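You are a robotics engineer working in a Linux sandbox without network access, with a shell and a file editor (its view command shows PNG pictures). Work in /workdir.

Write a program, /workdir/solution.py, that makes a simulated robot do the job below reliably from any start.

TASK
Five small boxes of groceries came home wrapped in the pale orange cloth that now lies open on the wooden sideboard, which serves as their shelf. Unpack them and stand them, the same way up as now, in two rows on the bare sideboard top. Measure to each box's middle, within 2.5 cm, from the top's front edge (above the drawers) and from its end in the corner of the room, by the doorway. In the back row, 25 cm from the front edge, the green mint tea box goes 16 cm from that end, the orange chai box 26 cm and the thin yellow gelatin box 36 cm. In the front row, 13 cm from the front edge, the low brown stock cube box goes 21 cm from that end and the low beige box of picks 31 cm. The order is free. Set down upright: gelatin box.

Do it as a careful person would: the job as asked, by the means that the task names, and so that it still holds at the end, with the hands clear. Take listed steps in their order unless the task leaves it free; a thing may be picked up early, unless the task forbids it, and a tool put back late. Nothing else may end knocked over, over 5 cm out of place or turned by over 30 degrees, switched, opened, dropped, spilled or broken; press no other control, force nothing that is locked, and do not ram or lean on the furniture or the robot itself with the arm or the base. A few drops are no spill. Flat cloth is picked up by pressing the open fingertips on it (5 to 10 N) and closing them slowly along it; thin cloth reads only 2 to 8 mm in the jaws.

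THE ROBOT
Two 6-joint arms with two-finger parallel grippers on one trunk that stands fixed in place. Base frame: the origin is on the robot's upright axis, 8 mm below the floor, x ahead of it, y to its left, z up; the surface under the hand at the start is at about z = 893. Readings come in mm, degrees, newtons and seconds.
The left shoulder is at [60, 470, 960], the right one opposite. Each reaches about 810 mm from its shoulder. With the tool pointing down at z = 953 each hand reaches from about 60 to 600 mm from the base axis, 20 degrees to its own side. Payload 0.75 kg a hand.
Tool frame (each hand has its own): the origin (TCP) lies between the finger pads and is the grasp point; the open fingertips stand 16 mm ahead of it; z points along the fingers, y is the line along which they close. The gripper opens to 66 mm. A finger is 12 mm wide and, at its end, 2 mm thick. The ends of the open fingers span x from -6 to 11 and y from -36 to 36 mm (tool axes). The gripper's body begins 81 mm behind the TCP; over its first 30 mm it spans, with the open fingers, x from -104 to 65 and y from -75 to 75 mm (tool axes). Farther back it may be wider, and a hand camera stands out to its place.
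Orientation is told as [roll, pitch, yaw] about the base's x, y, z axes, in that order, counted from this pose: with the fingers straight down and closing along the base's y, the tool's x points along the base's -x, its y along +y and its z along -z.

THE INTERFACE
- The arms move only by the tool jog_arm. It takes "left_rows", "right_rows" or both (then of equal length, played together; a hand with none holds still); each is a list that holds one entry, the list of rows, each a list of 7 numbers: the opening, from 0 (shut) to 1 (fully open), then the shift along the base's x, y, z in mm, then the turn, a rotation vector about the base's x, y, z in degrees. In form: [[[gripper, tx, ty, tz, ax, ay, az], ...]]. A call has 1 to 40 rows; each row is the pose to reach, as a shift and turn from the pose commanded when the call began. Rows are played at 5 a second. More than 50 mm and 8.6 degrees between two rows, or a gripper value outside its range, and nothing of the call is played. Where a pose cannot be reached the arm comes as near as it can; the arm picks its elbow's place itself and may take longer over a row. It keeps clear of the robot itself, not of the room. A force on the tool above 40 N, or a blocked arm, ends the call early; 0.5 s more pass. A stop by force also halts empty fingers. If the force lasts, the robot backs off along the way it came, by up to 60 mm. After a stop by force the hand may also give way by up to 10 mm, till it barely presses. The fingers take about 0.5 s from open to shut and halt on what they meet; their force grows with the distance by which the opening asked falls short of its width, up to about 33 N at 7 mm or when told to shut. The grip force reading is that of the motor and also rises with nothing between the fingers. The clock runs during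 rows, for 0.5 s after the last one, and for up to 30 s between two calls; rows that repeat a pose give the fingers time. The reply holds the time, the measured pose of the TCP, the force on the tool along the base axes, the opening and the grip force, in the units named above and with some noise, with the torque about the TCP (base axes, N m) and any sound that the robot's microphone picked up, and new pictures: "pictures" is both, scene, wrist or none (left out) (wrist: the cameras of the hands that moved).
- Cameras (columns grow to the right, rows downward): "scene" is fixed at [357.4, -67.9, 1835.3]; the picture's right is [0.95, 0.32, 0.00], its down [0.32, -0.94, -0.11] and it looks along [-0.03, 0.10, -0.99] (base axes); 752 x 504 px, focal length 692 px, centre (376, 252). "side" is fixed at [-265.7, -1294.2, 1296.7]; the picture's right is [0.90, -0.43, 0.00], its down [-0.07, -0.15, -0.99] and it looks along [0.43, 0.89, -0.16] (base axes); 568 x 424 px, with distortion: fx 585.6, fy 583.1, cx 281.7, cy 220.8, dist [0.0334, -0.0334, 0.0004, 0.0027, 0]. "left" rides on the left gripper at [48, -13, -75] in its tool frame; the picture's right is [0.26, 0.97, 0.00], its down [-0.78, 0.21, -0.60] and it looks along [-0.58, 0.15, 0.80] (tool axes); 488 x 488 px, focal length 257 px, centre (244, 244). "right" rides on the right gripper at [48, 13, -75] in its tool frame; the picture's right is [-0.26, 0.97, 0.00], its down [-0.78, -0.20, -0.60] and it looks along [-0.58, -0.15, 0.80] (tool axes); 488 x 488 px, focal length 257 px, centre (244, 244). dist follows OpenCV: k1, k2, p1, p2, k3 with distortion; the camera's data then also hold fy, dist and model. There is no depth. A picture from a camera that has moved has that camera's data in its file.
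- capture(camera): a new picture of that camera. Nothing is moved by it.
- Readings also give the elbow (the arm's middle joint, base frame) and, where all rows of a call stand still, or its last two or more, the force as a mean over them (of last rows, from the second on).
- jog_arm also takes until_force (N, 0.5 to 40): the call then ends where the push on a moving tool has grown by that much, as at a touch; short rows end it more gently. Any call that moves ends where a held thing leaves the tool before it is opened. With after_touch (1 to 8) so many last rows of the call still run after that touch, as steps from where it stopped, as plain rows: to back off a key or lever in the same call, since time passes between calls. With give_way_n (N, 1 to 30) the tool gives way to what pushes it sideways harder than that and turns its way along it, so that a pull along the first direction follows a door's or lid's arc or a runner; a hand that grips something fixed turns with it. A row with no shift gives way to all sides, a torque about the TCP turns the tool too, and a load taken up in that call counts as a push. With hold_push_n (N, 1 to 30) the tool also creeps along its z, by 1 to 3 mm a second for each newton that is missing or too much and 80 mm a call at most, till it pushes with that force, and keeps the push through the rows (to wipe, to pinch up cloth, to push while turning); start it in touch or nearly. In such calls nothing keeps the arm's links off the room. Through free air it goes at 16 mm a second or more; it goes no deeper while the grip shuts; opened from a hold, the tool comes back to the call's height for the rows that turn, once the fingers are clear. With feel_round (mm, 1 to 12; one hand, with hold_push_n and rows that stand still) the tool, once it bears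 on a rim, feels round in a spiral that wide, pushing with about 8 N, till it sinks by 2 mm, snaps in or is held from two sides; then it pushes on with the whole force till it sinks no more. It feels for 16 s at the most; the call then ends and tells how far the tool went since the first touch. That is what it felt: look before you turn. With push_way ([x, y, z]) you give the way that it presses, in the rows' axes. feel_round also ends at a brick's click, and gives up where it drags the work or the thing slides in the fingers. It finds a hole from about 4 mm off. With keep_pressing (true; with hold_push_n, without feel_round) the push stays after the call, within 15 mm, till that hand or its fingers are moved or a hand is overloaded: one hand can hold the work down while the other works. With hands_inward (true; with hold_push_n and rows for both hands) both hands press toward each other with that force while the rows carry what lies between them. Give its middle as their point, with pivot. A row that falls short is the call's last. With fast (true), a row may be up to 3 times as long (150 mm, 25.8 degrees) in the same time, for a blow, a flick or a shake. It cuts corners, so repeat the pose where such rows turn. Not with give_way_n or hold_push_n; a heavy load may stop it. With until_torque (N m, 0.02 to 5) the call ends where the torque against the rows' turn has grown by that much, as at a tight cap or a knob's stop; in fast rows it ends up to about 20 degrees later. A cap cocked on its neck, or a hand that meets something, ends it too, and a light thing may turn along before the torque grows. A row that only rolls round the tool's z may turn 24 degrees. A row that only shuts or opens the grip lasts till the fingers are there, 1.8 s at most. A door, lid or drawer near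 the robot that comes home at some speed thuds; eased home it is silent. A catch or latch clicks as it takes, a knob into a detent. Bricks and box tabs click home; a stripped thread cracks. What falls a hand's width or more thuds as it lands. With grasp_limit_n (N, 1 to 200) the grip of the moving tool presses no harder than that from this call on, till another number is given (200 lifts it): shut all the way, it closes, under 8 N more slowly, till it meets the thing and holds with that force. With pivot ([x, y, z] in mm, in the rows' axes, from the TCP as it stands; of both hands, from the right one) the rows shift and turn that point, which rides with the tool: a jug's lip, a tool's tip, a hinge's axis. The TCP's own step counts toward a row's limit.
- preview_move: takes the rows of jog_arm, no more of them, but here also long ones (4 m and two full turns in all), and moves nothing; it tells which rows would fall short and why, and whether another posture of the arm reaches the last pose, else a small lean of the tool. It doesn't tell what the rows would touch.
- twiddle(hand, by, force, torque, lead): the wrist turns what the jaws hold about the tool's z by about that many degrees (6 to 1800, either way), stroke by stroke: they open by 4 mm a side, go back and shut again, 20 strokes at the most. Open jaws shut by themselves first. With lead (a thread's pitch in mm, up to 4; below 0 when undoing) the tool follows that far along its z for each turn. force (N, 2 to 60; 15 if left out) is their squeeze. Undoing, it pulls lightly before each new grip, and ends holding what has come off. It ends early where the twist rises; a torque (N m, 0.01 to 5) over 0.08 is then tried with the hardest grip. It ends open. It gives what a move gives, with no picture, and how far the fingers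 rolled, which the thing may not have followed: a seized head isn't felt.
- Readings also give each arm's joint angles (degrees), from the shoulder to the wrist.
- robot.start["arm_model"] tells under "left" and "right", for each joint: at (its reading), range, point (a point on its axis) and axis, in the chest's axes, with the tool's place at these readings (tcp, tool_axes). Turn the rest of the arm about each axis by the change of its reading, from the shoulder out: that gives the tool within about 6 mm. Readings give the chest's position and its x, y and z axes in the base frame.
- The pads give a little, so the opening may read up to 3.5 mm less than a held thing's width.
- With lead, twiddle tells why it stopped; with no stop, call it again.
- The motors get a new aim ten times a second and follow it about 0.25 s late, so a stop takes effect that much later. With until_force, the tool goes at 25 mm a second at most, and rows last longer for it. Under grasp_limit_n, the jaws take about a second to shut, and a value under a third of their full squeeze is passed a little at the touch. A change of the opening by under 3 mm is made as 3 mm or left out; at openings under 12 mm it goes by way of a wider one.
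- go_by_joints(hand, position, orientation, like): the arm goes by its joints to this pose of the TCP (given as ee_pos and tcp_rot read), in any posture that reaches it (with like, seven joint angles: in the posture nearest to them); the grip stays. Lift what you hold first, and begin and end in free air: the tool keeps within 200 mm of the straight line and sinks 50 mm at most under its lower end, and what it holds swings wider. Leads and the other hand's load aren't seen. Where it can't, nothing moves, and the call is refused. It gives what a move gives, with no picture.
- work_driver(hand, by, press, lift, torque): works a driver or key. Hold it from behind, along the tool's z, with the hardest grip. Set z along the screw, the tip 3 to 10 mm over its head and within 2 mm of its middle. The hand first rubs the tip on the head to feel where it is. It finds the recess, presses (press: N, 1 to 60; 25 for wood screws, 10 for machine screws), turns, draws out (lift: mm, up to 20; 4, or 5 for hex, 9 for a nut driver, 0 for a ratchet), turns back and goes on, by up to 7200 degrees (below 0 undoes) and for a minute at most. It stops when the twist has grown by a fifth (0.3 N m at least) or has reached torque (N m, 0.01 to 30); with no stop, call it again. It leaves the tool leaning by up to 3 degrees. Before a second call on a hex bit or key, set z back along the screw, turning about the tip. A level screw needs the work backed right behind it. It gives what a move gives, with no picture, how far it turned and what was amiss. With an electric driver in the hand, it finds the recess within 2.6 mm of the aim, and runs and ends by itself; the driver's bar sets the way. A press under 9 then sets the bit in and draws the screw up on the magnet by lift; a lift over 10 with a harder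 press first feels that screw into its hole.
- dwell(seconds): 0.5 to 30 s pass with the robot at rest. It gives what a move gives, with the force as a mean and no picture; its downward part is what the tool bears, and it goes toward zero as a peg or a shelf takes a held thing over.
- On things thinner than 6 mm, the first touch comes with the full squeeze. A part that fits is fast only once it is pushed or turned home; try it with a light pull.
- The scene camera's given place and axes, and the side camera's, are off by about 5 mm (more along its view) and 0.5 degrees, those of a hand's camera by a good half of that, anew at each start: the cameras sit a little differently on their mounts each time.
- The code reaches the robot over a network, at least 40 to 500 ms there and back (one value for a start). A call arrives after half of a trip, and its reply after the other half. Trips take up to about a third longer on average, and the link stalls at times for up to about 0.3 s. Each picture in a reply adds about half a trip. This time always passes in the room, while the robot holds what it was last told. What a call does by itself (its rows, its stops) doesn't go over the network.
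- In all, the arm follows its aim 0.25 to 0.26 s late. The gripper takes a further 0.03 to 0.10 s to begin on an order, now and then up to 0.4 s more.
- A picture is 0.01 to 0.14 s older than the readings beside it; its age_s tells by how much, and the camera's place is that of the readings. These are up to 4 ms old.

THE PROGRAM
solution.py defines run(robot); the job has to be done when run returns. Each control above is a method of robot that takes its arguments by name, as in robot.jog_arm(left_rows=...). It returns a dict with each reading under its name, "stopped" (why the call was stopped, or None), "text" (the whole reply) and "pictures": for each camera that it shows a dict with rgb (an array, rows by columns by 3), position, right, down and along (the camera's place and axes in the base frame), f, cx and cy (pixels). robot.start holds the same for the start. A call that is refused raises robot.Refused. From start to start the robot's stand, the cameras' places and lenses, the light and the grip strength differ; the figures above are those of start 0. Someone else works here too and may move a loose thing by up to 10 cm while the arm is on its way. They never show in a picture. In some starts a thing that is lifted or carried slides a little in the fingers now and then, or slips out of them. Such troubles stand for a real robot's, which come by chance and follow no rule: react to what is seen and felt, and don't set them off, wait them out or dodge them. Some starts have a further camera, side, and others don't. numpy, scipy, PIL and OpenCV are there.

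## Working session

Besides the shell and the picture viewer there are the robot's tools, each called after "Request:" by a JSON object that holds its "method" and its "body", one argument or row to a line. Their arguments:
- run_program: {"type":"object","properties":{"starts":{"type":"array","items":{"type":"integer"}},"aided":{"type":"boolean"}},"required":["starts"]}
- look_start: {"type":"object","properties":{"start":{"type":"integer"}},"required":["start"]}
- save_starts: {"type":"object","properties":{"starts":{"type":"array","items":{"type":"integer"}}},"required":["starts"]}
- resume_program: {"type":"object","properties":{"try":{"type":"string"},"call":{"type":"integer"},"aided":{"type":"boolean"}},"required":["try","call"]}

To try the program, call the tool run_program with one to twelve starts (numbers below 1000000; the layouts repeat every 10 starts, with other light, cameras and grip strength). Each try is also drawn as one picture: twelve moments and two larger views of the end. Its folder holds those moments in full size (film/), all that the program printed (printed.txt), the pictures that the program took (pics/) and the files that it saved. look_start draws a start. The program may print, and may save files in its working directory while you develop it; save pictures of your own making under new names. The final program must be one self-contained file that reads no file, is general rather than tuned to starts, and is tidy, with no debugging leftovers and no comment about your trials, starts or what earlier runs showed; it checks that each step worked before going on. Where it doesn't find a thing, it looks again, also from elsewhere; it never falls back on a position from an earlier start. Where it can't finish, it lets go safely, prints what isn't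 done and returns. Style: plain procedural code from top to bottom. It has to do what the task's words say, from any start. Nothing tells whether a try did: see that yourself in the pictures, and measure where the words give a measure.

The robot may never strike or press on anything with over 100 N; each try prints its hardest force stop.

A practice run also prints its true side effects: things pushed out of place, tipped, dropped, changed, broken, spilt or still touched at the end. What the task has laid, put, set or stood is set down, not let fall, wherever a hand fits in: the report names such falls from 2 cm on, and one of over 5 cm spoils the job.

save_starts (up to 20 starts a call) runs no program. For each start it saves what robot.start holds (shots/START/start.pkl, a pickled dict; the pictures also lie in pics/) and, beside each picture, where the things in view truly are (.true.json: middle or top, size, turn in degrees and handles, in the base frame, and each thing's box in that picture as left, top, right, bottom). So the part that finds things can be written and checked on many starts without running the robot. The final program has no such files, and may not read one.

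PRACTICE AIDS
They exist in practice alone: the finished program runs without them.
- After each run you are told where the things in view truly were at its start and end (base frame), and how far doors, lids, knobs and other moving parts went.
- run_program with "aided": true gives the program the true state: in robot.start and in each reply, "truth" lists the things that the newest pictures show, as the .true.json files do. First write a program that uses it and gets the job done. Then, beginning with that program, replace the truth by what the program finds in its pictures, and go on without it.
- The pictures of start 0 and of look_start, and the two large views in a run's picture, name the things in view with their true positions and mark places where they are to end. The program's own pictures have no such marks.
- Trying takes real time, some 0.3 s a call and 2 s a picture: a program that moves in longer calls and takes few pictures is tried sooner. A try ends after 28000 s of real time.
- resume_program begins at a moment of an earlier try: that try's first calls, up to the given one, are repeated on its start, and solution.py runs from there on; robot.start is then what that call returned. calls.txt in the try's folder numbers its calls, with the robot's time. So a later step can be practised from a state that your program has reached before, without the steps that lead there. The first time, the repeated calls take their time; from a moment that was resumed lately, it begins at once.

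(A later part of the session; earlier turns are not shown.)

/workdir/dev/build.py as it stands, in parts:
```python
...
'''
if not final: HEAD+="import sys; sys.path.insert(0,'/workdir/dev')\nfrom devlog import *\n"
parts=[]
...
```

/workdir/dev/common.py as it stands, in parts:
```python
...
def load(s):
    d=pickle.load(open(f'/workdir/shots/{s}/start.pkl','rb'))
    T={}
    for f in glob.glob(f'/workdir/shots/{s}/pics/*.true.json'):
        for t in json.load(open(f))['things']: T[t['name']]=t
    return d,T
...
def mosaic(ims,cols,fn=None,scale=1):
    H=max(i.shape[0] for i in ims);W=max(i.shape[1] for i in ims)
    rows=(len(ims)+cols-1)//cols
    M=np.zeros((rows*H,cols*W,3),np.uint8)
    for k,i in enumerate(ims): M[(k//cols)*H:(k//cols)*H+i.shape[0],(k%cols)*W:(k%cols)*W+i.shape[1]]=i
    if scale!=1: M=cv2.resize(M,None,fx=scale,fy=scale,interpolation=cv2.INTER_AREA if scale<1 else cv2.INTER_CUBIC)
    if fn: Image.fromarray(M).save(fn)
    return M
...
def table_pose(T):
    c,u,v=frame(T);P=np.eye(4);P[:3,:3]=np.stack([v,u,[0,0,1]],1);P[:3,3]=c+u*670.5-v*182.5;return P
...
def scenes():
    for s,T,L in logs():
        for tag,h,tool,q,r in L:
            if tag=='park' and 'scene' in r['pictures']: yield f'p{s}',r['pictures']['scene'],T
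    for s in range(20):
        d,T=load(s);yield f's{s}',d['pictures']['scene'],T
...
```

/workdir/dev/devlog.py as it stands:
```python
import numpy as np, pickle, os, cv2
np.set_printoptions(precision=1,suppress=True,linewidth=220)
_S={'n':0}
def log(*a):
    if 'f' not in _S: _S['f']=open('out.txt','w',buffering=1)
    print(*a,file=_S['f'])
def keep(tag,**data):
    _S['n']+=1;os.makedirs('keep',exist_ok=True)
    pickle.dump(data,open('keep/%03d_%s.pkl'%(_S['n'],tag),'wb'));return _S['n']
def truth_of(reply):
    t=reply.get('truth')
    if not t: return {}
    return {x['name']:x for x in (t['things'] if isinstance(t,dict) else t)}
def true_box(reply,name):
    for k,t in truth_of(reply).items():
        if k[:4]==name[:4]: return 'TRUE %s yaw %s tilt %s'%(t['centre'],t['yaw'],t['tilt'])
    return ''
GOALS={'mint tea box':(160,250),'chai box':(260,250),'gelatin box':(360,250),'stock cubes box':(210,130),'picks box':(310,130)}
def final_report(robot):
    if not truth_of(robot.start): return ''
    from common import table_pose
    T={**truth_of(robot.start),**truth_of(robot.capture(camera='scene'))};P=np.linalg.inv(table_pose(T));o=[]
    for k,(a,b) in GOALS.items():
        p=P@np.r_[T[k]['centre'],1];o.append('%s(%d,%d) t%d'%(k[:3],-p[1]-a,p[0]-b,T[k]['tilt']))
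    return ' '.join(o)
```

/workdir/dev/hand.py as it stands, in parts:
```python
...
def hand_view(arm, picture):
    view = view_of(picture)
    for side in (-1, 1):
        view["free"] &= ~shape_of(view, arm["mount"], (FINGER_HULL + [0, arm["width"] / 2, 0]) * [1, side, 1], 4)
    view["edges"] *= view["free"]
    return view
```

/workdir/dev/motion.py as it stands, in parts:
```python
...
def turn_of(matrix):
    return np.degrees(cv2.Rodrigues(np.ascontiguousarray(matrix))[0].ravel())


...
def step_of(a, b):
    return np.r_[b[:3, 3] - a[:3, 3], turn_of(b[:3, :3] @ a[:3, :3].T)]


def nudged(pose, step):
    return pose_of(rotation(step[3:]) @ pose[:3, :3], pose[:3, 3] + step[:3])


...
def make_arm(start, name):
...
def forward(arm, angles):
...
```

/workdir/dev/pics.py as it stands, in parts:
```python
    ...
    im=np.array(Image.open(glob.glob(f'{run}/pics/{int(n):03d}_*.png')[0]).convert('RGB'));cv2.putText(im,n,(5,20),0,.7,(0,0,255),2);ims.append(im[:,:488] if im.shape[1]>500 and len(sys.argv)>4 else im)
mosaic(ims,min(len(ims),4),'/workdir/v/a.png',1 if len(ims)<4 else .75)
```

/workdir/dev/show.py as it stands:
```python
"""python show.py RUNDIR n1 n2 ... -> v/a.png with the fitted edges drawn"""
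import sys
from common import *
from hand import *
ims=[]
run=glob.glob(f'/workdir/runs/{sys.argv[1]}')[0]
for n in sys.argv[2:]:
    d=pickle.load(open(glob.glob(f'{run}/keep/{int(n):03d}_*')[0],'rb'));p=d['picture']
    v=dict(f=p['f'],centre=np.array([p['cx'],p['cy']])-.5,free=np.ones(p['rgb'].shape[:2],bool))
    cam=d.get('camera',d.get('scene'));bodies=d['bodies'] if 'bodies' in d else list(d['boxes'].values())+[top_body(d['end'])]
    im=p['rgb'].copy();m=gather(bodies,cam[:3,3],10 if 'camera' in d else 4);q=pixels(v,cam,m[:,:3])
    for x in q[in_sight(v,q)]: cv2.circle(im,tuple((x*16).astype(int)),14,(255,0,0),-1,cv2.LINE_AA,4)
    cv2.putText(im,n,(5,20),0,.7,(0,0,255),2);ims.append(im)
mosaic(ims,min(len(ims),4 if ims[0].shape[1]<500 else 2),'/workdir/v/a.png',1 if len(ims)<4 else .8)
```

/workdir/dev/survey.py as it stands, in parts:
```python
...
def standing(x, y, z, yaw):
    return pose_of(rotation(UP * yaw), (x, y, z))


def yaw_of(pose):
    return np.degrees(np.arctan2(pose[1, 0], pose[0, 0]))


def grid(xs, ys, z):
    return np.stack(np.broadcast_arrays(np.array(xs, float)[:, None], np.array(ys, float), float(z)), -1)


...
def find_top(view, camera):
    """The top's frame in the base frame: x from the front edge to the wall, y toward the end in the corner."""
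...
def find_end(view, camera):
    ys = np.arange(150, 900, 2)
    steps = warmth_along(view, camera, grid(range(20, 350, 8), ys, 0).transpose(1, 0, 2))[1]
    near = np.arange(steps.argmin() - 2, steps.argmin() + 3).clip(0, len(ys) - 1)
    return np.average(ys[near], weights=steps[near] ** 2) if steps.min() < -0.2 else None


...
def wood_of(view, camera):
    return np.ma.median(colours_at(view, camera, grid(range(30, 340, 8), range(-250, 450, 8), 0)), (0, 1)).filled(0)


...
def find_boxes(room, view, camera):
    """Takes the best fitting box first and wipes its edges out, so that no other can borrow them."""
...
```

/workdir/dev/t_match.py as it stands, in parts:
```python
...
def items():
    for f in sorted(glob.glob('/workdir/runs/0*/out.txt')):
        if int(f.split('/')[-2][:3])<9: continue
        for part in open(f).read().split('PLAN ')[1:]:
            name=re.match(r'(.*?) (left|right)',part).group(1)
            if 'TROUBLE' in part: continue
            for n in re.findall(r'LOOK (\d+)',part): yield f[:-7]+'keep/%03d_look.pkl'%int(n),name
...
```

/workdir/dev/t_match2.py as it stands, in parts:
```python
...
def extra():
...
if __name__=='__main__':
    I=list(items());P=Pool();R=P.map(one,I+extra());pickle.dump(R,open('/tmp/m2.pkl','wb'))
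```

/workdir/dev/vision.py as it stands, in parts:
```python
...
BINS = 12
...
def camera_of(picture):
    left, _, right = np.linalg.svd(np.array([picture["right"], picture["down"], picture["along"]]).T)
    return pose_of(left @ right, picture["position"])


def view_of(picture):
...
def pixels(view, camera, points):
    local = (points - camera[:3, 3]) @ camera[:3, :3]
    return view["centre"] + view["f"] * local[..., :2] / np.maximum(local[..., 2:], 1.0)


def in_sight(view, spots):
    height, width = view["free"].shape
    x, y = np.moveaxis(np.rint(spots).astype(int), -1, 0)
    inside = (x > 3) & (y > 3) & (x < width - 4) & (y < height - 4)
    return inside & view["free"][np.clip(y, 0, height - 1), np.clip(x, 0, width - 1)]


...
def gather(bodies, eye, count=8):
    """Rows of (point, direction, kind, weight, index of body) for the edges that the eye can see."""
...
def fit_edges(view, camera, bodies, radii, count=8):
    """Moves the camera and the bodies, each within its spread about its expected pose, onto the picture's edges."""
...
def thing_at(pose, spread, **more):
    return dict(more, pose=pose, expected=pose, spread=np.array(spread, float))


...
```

```bash
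cd /workdir/dev; cat > /tmp/v.py <<'E'
import sys;sys.path.insert(0,'/workdir/dev')
from t_match2 import *
def draw(p,cam,bodies,t):
    v=dict(f=p['f'],centre=np.array([p['cx'],p['cy']])-.5,free=np.ones(p['rgb'].shape[:2],bool))
    im=p['rgb'].copy();m=gather(bodies,cam[:3,3],10);q=pixels(v,cam,m[:,:3])
    for x in q[in_sight(v,q)]: cv2.circle(im,tuple((x*16).astype(int)),10,(255,0,0),-1,cv2.LINE_AA,4)
    cv2.putText(im,t,(105,40),0,.5,(0,0,255),1);return im[20:300,100:380]
ims=[]
for d,name in extra():
    b=[b for b in d['bodies'] if b.get('name')==name][0];v=hand_view(d,d['picture'])
    ims.append(draw(d['picture'],d['camera'],d['bodies'],'%.2f'%b['match']));print(turn_of(b['pose'][:3,:3]@standing(0,0,0,90)[:3,:3].T))
    best=None
    for tilt in(-16,-8,0,8,16):
      for dx in (-4,0,4):
        bb=thing_at(nudged(b['pose'],np.r_[dx,0,0,0,tilt,0]),[2.5,2.5,2.5,4,4,2.5],size=b['size'])
        c,(x,)=fit_edges(v,thing_at(d['camera'],[3,3,3,1,1,1]),[bb],(12,9,6,4,3,2.5,2),12);print(tilt,dx,round(x['match'],2),step_of(b['pose'],x['pose']))
        if not best or x['match']>best[1]['match']: best=c,x
    ims.append(draw(d['picture'],best[0]['pose'],[best[1]],'%.2f'%best[1]['match']))
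mosaic(ims,4,'/workdir/v/a.png',1.4)
R=pickle.load(open('/tmp/m2.pkl','rb'))
for r in R:
    m,chi=r[1][0][0][1];s=(m[:,2]*m[:,3]*np.exp(-(m[:,4]/1.5)**2)).sum()/m[:,2].sum()
    if s<.48: print(r[0],r[2],round(s,2),r[1][0][0][2])
E
python /tmp/v.py | grep -v " -4 \| 4 0\."
```

```text
[-0.  -0.1 -2.1]
-16 0 0.55 [  0.9  -0.7  -0.9  -1.  -11.7  -0.6]
-8 0 0.54 [ 0.5 -0.5 -0.6 -0.5 -8.7 -0.3]
0 0 0.44 [ 0.2 -0.3 -0.4 -0.  -5.1 -0.6]
8 0 0.4 [-0.4 -0.4 -0.7 -0.2  4.7  0.7]
16 0 0.34 [-0.8 -0.3 -0.6  0.5  9.1  1.2]
[-0.  -1.  -2.3]
-16 0 0.54 [  1.1  -0.5  -0.6  -0.8 -12.6   0.3]
-8 0 0.54 [  0.8  -0.5  -0.6  -0.8 -11.7   0.1]
0 0 0.48 [ 0.4 -0.3 -0.4 -0.4 -8.8 -0.1]
8 0 0.29 [-0.4  0.6  0.3 -0.2  2.7 -0.1]
16 0 0.19 [-0.8  0.9  0.8  0.3  8.   0. ]
picks /workdir/runs/010_start21/keep/061_look.pkl 0.26 [ 1.3  4.8 -0.   0.1  4.3 -1. ]
stock cube /workdir/runs/010_start24/keep/058_look.pkl 0.46 [ 0.1 -0.2  0.5 -0.1 -0.  -0.6]
stock cube /workdir/runs/010_start29/keep/062_look.pkl 0.48 [ 0.  -0.   0.  -0.   0.1  0. ]
chai /workdir/runs/010_start30/keep/016_look.pkl 0.47 [-0.1  1.2 -0.   2.   0.7 -0.8]
stock cube /workdir/runs/010_start30/keep/048_look.pkl 0.45 [ 0.  -0.7  0.9 -0.1 -0.4 -0.4]
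gelatin /workdir/runs/010_start31/keep/015_look.pkl 0.47 [-0.3 -0.6 -4.  -0.1  1.3  0.1]
stock cube 34 0.42 [ 0.3 -1.2  2.4 -0.   0.4 -0.1]
stock cube 34 0.32 [ 0.2  0.1  0.4 -0.2  0.7  1. ]
```

View /workdir/v/a.png

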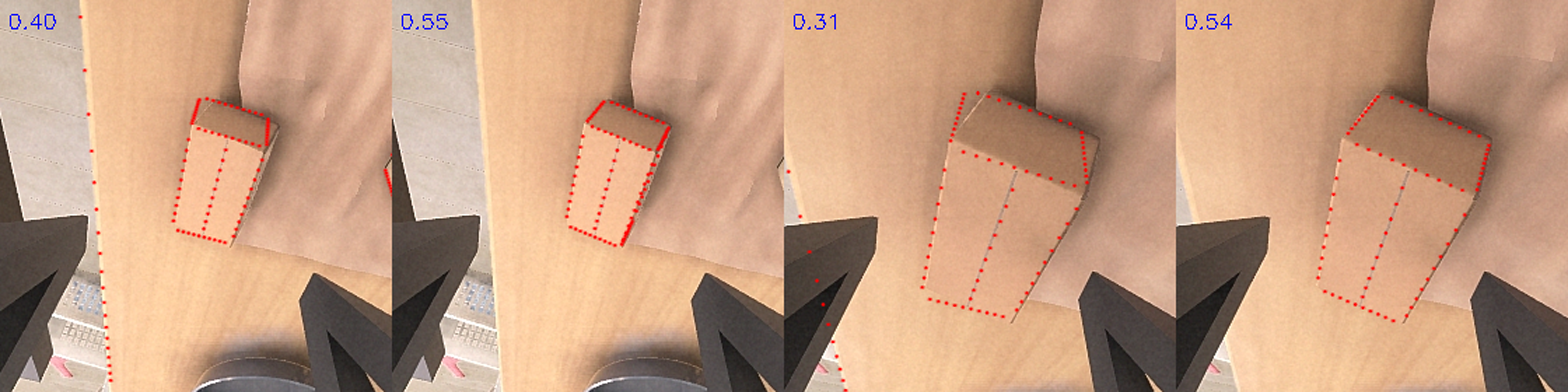

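```bash
cd /workdir/dev; cat > /tmp/v.py <<'E'
import sys;sys.path.insert(0,'/workdir/dev')
from common import *
from hand import *
ims=[]
for r in sorted(glob.glob('/workdir/runs/01[02]_*'))+sorted(glob.glob('/workdir/runs/009_start2[037]')):
    fs=sorted(glob.glob(r+'/keep/*scene*'));d=pickle.load(open(fs[4],'rb'));v=view_of(d['picture'])
    pts=grid(range(20,340,2),np.arange(d['end']-720,d['end']-330,2),2);sp=pixels(v,d['scene'],pts).astype(np.float32)
    wood=wood_of(v,d['scene']);c=cv2.remap(cv2.GaussianBlur(v['colour'],(0,0),1.5),sp,None,1)-wood
    rough=cv2.remap(cv2.blur(v["edges"][:BINS].max(0),(7,7)),sp,None,1)
    g=lambda a:np.repeat(np.uint8(np.clip(a,0,255))[...,None],3,2)
    ims.append(np.hstack([cv2.remap(d['picture']['rgb'],sp,None,1),g(rough*500),g(128+(c[...,2]-.5*c[...,1])*700)]))
    print(r[-7:],wood*100,np.median(c[40:55,110:130],(0,1))*100)
mosaic(ims,3,'/workdir/v/a.png',1)
E
python /tmp/v.py
```

```text
start21 [498.3  33.8  40. ] [  6.9  13.1 -11.2]
start22 [514.1  16.4  41.7] [ 10.1  -0.3 -14.8]
start24 [488.   36.1  35.4] [ 4.   3.4 -9.5]
start25 [510.3  40.   33.7] [  8.6  10.  -14.2]
start26 [505.6  32.8  36.4] [  6.3   4.4 -11.3]
start29 [518.3  21.6  54.1] [ 13.9   2.7 -20.4]
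start30 [511.5  42.4  30. ] [  8.4   5.1 -11.7]
start31 [504.9  43.9  35.6] [ 12.7  11.6 -20.1]
start34 [494.6  48.3  39. ] [  6.5   2.  -12.6]
start20 [501.5  33.8  37.1] [-22.4  12.7  -9.8]
start23 [496.3  42.5  32.1] [  9.1  12.2 -16.2]
start27 [501.7  22.3  43. ] [ 21.5   2.7 -18.9]
```

View /workdir/v/a.png

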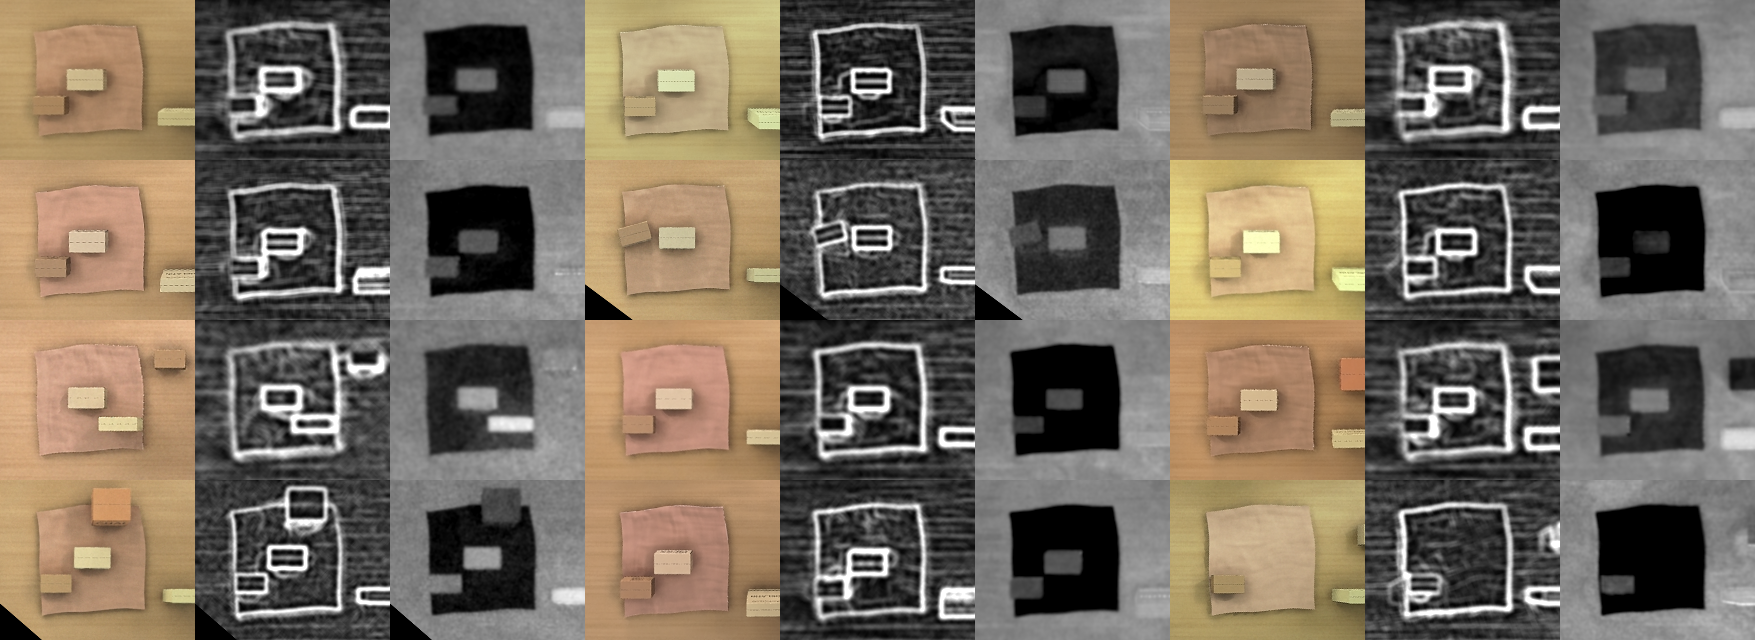

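```bash
cd /workdir/dev; cat t_plan.py; cat > t_top.py <<'E'
from common import *
from survey import *
E=[]
for tag,p,T in scenes():
    v=view_of(p);cam=camera_of(p);top=find_top(v,cam)
    if top is None: print(tag,'none');continue
    sc=np.linalg.inv(top)@cam;end=find_end(v,sc);P=np.linalg.inv(table_pose(T))
    B=find_boxes(dict(end=end,boxes={},vacant=[]),v,sc);o=[]
    for k,b in B.items():
        t=[t for n,t in T.items() if n[:4]==k[:4]][0];e=b['pose'][:2,3]-[0,end or np.nan]-(P@np.r_[t['centre'],1])[:2]
        if abs(e[0])<12: o.append(np.r_[e,(yaw_of(b['pose'])%180)-90])
    print(tag,len(o),np.mean(o,0),'top vs true',step_of(table_pose(T),top@standing(0,end or 500,0,0)))
E
python t_top.py
```

```text
from common import *
from job import *
import time
FULL={'mint tea':'mint tea box','chai':'chai box','gelatin':'gelatin box','stock cube':'stock cubes box','picks':'picks box'}
for s in range(10):
    d,T=load(s);p=d['pictures']['scene'];arms=[make_arm(d,h) for h in('left','right')]
    if s==0: print(arms[0]['points'][:2])
    room=dict(top=find_top(view_of(p),camera_of(p)),boxes={});room['scene']=np.linalg.inv(room['top'])@camera_of(p)
    room['end']=None;survey(room,p)
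    TP=table_pose(T);room['end']=room['boxes']['gelatin']['pose'][1,3]+468
    for k in BOXES:
        P=np.linalg.inv(TP)@true_pose(T[FULL[k]]);P[1,3]+=room['end'];room['boxes'][k]=thing_at(P,LOCKED,name=k,**BOXES[k])
    off=np.array([0,room['end'],0]);dc=carry(np.linalg.inv(TP),np.array(T['key dish']['centre']))+off;g=grid(range(-90,91,8),range(-90,91,8),0).reshape(-1,3)
    room['clutter']=spatial.cKDTree((dc+g[np.linalg.norm(g,axis=1)<88])[:,:2])
    cc=room['boxes']['picks']['pose'][:3,3]*[1,1,0];im=np.zeros(room['rough'].shape,np.float32)
    cv2.polylines(im,[np.int32(pixels(room['view'],room['scene'],cc+np.array([[1,1,0],[1,-1,0],[-1,-1,0],[-1,1,0]])*102))],True,.5,3);room['rough']=cv2.blur(im,(7,7))
    out=[];t0=time.time()
    for i in range(12):
        pl=plan_next(room,arms,[n for n in BOXES if off_goal(room,n)>14])
        if not pl: break
        room['boxes'][pl['name']]['pose']=pl['target']
        out.append('%s %s%.0f^%.0f%s%s'%(pl['name'][:3],pl['arm']['name'][0].upper(),np.degrees(np.arccos(-pl['hold'][2,2])),pl['path'][-1][2,3]-pl['target'][2,3],'s' if pl['hold'][0,3] else '','' if off_goal(room,pl['name'])<1 else '(%d,%d)'%(room['end']-pl['target'][1,3],pl['target'][0,3])))
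    print(s,' | '.join(out),'%.1fs'%(time.time()-t0))
p10 5 [-0.7  nan  0.4] top vs true [ -2.2 -33.4   1.3   0.    0.   -0.1]
p13 5 [-3.1 -0.1 -0.4] top vs true [  5.1  -4.8 -15.4  -0.1   0.    0.1]
p16 5 [-2.2  nan -0.2] top vs true [  3.4 -54.8   1.6   0.    0.    0.3]
p11 5 [-0.8  nan  0.4] top vs true [ -2.9 -37.3  -0.2   0.    0.1  -0.2]
p12 5 [ 0.7  2.2 -0.5] top vs true [-16.   -5.5   0.7  -0.    0.1   0.8]
p17 5 [1.8 4.4 0.1] top vs true [-6.6  4.   3.5 -0.   0.2 -0.3]
p18 5 [-2.3  nan  0.3] top vs true [  1.7 -40.3   8.5   0.1   0.   -0.2]
s0 5 [-0.8  nan -0.1] top vs true [ -9.8 -27.2   4.8   0.1  -0.    0.9]
s1 5 [-3.9  2.3 -0. ] top vs true [ 6.3 -6.5  7.3 -0.   0.  -0.2]
s2 5 [-1.1  nan -0.2] top vs true [ -5.2 -36.7  -7.2  -0.1   0.1   0.2]
s3 5 [-2.2 -2.3  0. ] top vs true [ 7.2 14.5 -5.5  0.1  0.  -0.9]
s4 5 [-3.3  0.3  0.1] top vs true [  0.2   6.6 -10.4  -0.   -0.   -0.6]
s5 5 [-1.8 -0.   0.2] top vs true [ 5.6 -4.1  4.7 -0.   0.  -0.3]
s6 5 [-3.6  5.9  0. ] top vs true [ -0.3 -14.8   0.1   0.1  -0.    0.1]
s7 5 [-1.2 -0.6 -0.3] top vs true [ 1.  11.8 -3.  -0.   0.1  0. ]
s8 5 [-2.3  nan -0. ] top vs true [  5.  -40.3  -1.8   0.1   0.   -0.1]
s9 5 [-2.2 -1.1  0.1] top vs true [ 5.3  4.4 -2.7  0.1  0.   0.2]
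s10 5 [-0.7  nan  0.4] top vs true [ -2.1 -33.5   1.    0.    0.   -0.1]
s11 5 [-0.6  nan  0.5] top vs true [ -3.4 -37.    0.9   0.    0.1  -0.2]
s12 5 [ 0.6  nan -0.3] top vs true [-14.3 -37.4   0.4  -0.    0.1   0.8]
s13 5 [-3.2  0.3 -0.3] top vs true [  4.9  -5.3 -15.   -0.    0.    0.1]
s14 5 [-2.8  nan  0. ] top vs true [ 26.3 -20.5  -7.7   0.1   0.1  -0.9]
s15 5 [-1.8  nan  0.4] top vs true [ -0.6 -25.9   7.5   0.    0.   -0.5]
s16 5 [-2.1  nan -0.2] top vs true [  3.3 -54.8   1.9   0.    0.    0.3]
s17 5 [1.3 nan 0.1] top vs true [  0.  -42.5   0.9  -0.1   0.2  -0.3]
s18 4 [-2.1  nan  0.6] top vs true [  1.6 -40.4   8.9   0.1   0.   -0.2]
s19 5 [-1.3  nan -0.2] top vs true [-10.9 -11.9  -2.8   0.1  -0.    0.7]
```

```bash
cd /workdir/dev; grep -B8 -A3 TROUBLE ../runs/008_start12/out.txt ../runs/012_start34/out.txt -h | grep "TRUE\|TROUBLE\|PLAN" | cut -c1-150; grep -v jog ../runs/010_start26/out.txt | grep -B32 -A3 TROUBLE | grep "TRUE\|TROUBLE\|PLAN\|HELD" | cut -c1-150; python - <<'E'
from common import *
from motion import *
for s in range(20):
    d,T=load(s);P=table_pose(T);print(s,P[:3,3],round(np.degrees(np.arctan2(P[1,0],P[0,0])),1),T['stock cubes box']['centre'],end=' | ')
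print(T['microfibre cloth'])
a=make_arm(d,'left');print(a['points'][:3], d['arm_model']['left']['range'])
for q in (10,20,25,30,35,40,50):
    an=a['angles'].copy();an[2]=q;t=forward(a,an)[0];print(q,np.linalg.norm(t[:3,3]-200*t[:3,2]-a['points'][1]))
E
```

```text
PLAN chai left lean 0 [  80.4 -376.5   58. ] [  80.4 -260.    58. ] [ 250. -260.   55.]
   TRUE [344.0, 176.0, 918.0] yaw 93.0 tilt 0
TROUBLE the fingers did not get round it
PLAN chai left lean 0 [ 127.1 -346.4   58. ] [ 127.1 -260.    58. ] [ 250. -260.   55.]
   TRUE [414.0, 193.0, 923.0] yaw 93.0 tilt 0
TROUBLE it was not where the fingers went for it
  left TRUE [414.0, 193.0, 923.0] yaw 93.0 tilt 0
  near miss [ 3.  -0.8 -5.8  0.5  0.5 -0.5] TRUE [534.0, -21.0, 898.0] yaw 93.0 tilt 0
  grasp miss [ 1.3 -0.9  0.6 -0.2 -1.1 -0.1] TRUE [534.0, -21.0, 898.0] yaw 93.0 tilt 0
   TRUE [533.0, -22.0, 916.0] yaw 93.0 tilt 0
  HELD 33 0.63 slid [-0.4  1.6 -0.3 -0.4  0.7  0. ]
   TRUE [533.0, -39.0, 919.0] yaw 93.0 tilt 1
  HELD 34 0.64 slid [-0.1  0.1  0.1  0.   0.   0.2]
   TRUE [478.0, -37.0, 898.0] yaw 108.0 tilt 0
TROUBLE it slipped out of the fingers
  left TRUE [478.0, -37.0, 898.0] yaw 108.0 tilt 0
0 [334.6 501.9 893. ] -6.0 [499.0, -127.0, 913.0] | 1 [319.  526.5 886. ] -2.0 [528.0, -90.0, 907.0] | 2 [250.2 549.7 888. ] 2.0 [501.0, -50.0, 908.0] | 3 [282.7 525.  888. ] 3.0 [544.0, -71.0, 908.0] | 4 [264.7 532.  893. ] 3.0 [527.0, -64.0, 913.0] | 5 [233.4 550.8 882. ] 6.0 [526.0, -31.0, 902.0] | 6 [272.7 574.  878. ] 3.0 [534.0, -21.0, 898.0] | 7 [223.4 565.8 881. ] 6.0 [515.0, -15.0, 901.0] | 8 [238.7 555.  887. ] 3.0 [500.0, -40.0, 907.0] | 9 [228.2 535.1 889. ] 4.0 [500.0, -56.0, 909.0] | 10 [334.6 501.9 893. ] -6.0 [499.0, -127.0, 913.0] | 11 [319.  526.5 886. ] -2.0 [528.0, -90.0, 907.0] | 12 [250.2 549.7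 888. ] 2.0 [501.0, -50.0, 908.0] | 13 [282.7 525.  888. ] 3.0 [544.0, -71.0, 908.0] | 14 [264.7 532.  893. ] 3.0 [527.0, -64.0, 913.0] | 15 [233.4 550.8 882. ] 6.0 [526.0, -31.0, 902.0] | 16 [272.7 574.  878. ] 3.0 [534.0, -21.0, 898.0] | 17 [223.4 565.8 881. ] 6.0 [515.0, -15.0, 901.0] | 18 [238.7 555.  887. ] 3.0 [500.0, -41.0, 907.0] | 19 [228.2 535.1 889. ] 4.0 [500.0, -56.0, 909.0] | {'name': 'microfibre cloth', 'centre': [445.0, 10.0, 891.0], 'corners': [[332.0, 96.0, 891.0], [360.0, -106.0, 891.0], [564.0, -79.0, 892.0], [536.0, 123.0, 893.0]], 'top_z': 893.0, 'own_corners': [[564.0, -79.0, 892.0], [536.0, 123.0, 893.0], [332.0, 96.0, 891.0], [360.0, -106.0, 891.0]], 'lies_open': 1.0, 'box': [0, 98, 108, 176]}
[[  59.8  469.9  911.9]
 [  59.8  469.9  960. ]
 [  79.5  447.3 1264.4]] [[-175.0, 175.0], [-104.0, 70.0], [0.0, 0.0], [2.0, 178.0], [-175.0, 175.0], [-105.0, 126.0], [-175.0, 175.0]]
10 605.9083176309105
20 604.1853754281213
25 601.597543659543
30 597.8646448367047
35 592.9937867841492
40 586.9942441961534
50 571.6569289071202
```

```bash
cd /workdir/dev; grep -v jog ../runs/012_start34/out.txt | grep -B11 -A12 TROUBLE | cut -c1-170;  grep -v jog ../runs/008_start12/out.txt | grep -B4 -A9 TROUBLE | cut -c1-170
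```

```text
  left TRUE [414.0, 193.0, 923.0] yaw 93.0 tilt 0
  LOOK 29 err [ 4.   6.1  0.4 -3.4  3.5  5. ] gel 0.52/5 pic 0.65/8 cha 0.74/8 min 0.00/0 sto 0.36/7 top 0.62/2
SURVEY 30 end 524.6737180183555 unseen [] 
      gelatin [ 249.8 -362.5] 91 m0.76/0.17 
      picks [ 177.7 -539.5] 91 m0.67/0.00 
      mint tea [ 254.6 -161.6] 90 m0.63/0.00 
      chai [ 127.1 -346.4] 91 m0.62/0.00 
      stock cube [ 228.3 -609.9] 89 m0.60/0.21
PLAN chai left lean 0 [ 127.1 -346.4   58. ] [ 127.1 -260.    58. ] [ 250. -260.   55.]
   TRUE [414.0, 193.0, 923.0] yaw 93.0 tilt 0
  LOOK 31 err [ 1.   9.9 -3.8 -2.7  2.   4.4] gel 0.40/4 pic 0.61/8 min 0.00/0 cha 0.38/8 sto 0.62/8 top 0.68/4
TROUBLE it was not where the fingers went for it
   jaw 66.0 65.9
  left TRUE [414.0, 193.0, 923.0] yaw 93.0 tilt 0
  LOOK 32 err [ 3.7  5.6 -3.4 -2.8  2.8  4.2] gel 0.61/5 pic 0.66/8 min 0.00/0 cha 0.69/8 sto 0.59/8 top 0.67/3
SURVEY 33 end 524.6737180183555 unseen [] 
      gelatin [ 249.8 -362.4] 91 m0.76/0.17 
      picks [ 177.8 -539.6] 91 m0.67/0.00 
      mint tea [ 254.6 -161.7] 90 m0.63/0.00 
      chai [ 127.2 -346.5] 91 m0.63/0.00 
      stock cube [ 228.3 -609.9] 89 m0.60/0.20
PLAN chai left lean 0 [ 127.2 -346.5   58. ] [ 127.2 -260.    58. ] [ 250. -260.   55.]
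   TRUE [414.0, 193.0, 923.0] yaw 93.0 tilt 0
  LOOK 34 err [ 1.7  5.2 -4.8 -2.6  2.   4.3] gel 0.60/4 pic 0.68/8 min 0.00/0 cha 0.68/8 sto 0.60/7 top 0.69/4
PLAN chai left lean 0 [  80.4 -376.5   58. ] [  80.4 -260.    58. ] [ 250. -260.   55.]
   TRUE [344.0, 176.0, 918.0] yaw 93.0 tilt 0
  LOOK 21 err [-13.2  -4.9  -0.1  -0.9  -0.7   0.5] pic 0.59/8 gel 0.63/2 cha 0.54/8 min 0.00/0 sto 0.54/7 top 0.57/4
  LOOK 22 err [-13.4  -3.8   0.3  -1.   -0.7   0.4] pic 0.61/8 gel 0.86/0 cha 0.06/8 min 0.00/0 sto 0.57/7 top 0.56/3
TROUBLE the fingers did not get round it
SURVEY 23 end 532.222743918295 clutter 216 
      picks [ 180.1 -536.3] 90 m0.70/0.00 
      gelatin [ 246.5 -361.7] 89 m0.65/0.18 
      mint tea [ 248.1 -159.9] 89 m0.60/0.00 
      chai [  85.4 -318.9] 89 m0.57/0.00 
      stock cube [ 230.  -606.9] 89 m0.53/0.15
PLAN chai left lean 0 [  85.4 -318.9   57.9] [ 250. -260.   55.]
   TRUE [347.0, 234.0, 918.0] yaw 92.0 tilt 0
  LOOK 24 err [-12.4  -4.7   0.1  -0.9  -0.2   0.5] pic 0.60/8 gel 0.56/2 min 0.00/0 cha 0.60/8 sto 0.57/7 top 0.59/5
```

```bash
cd /workdir/dev; python show.py 012_start34 29 31 32
```

```text
(no output)
```

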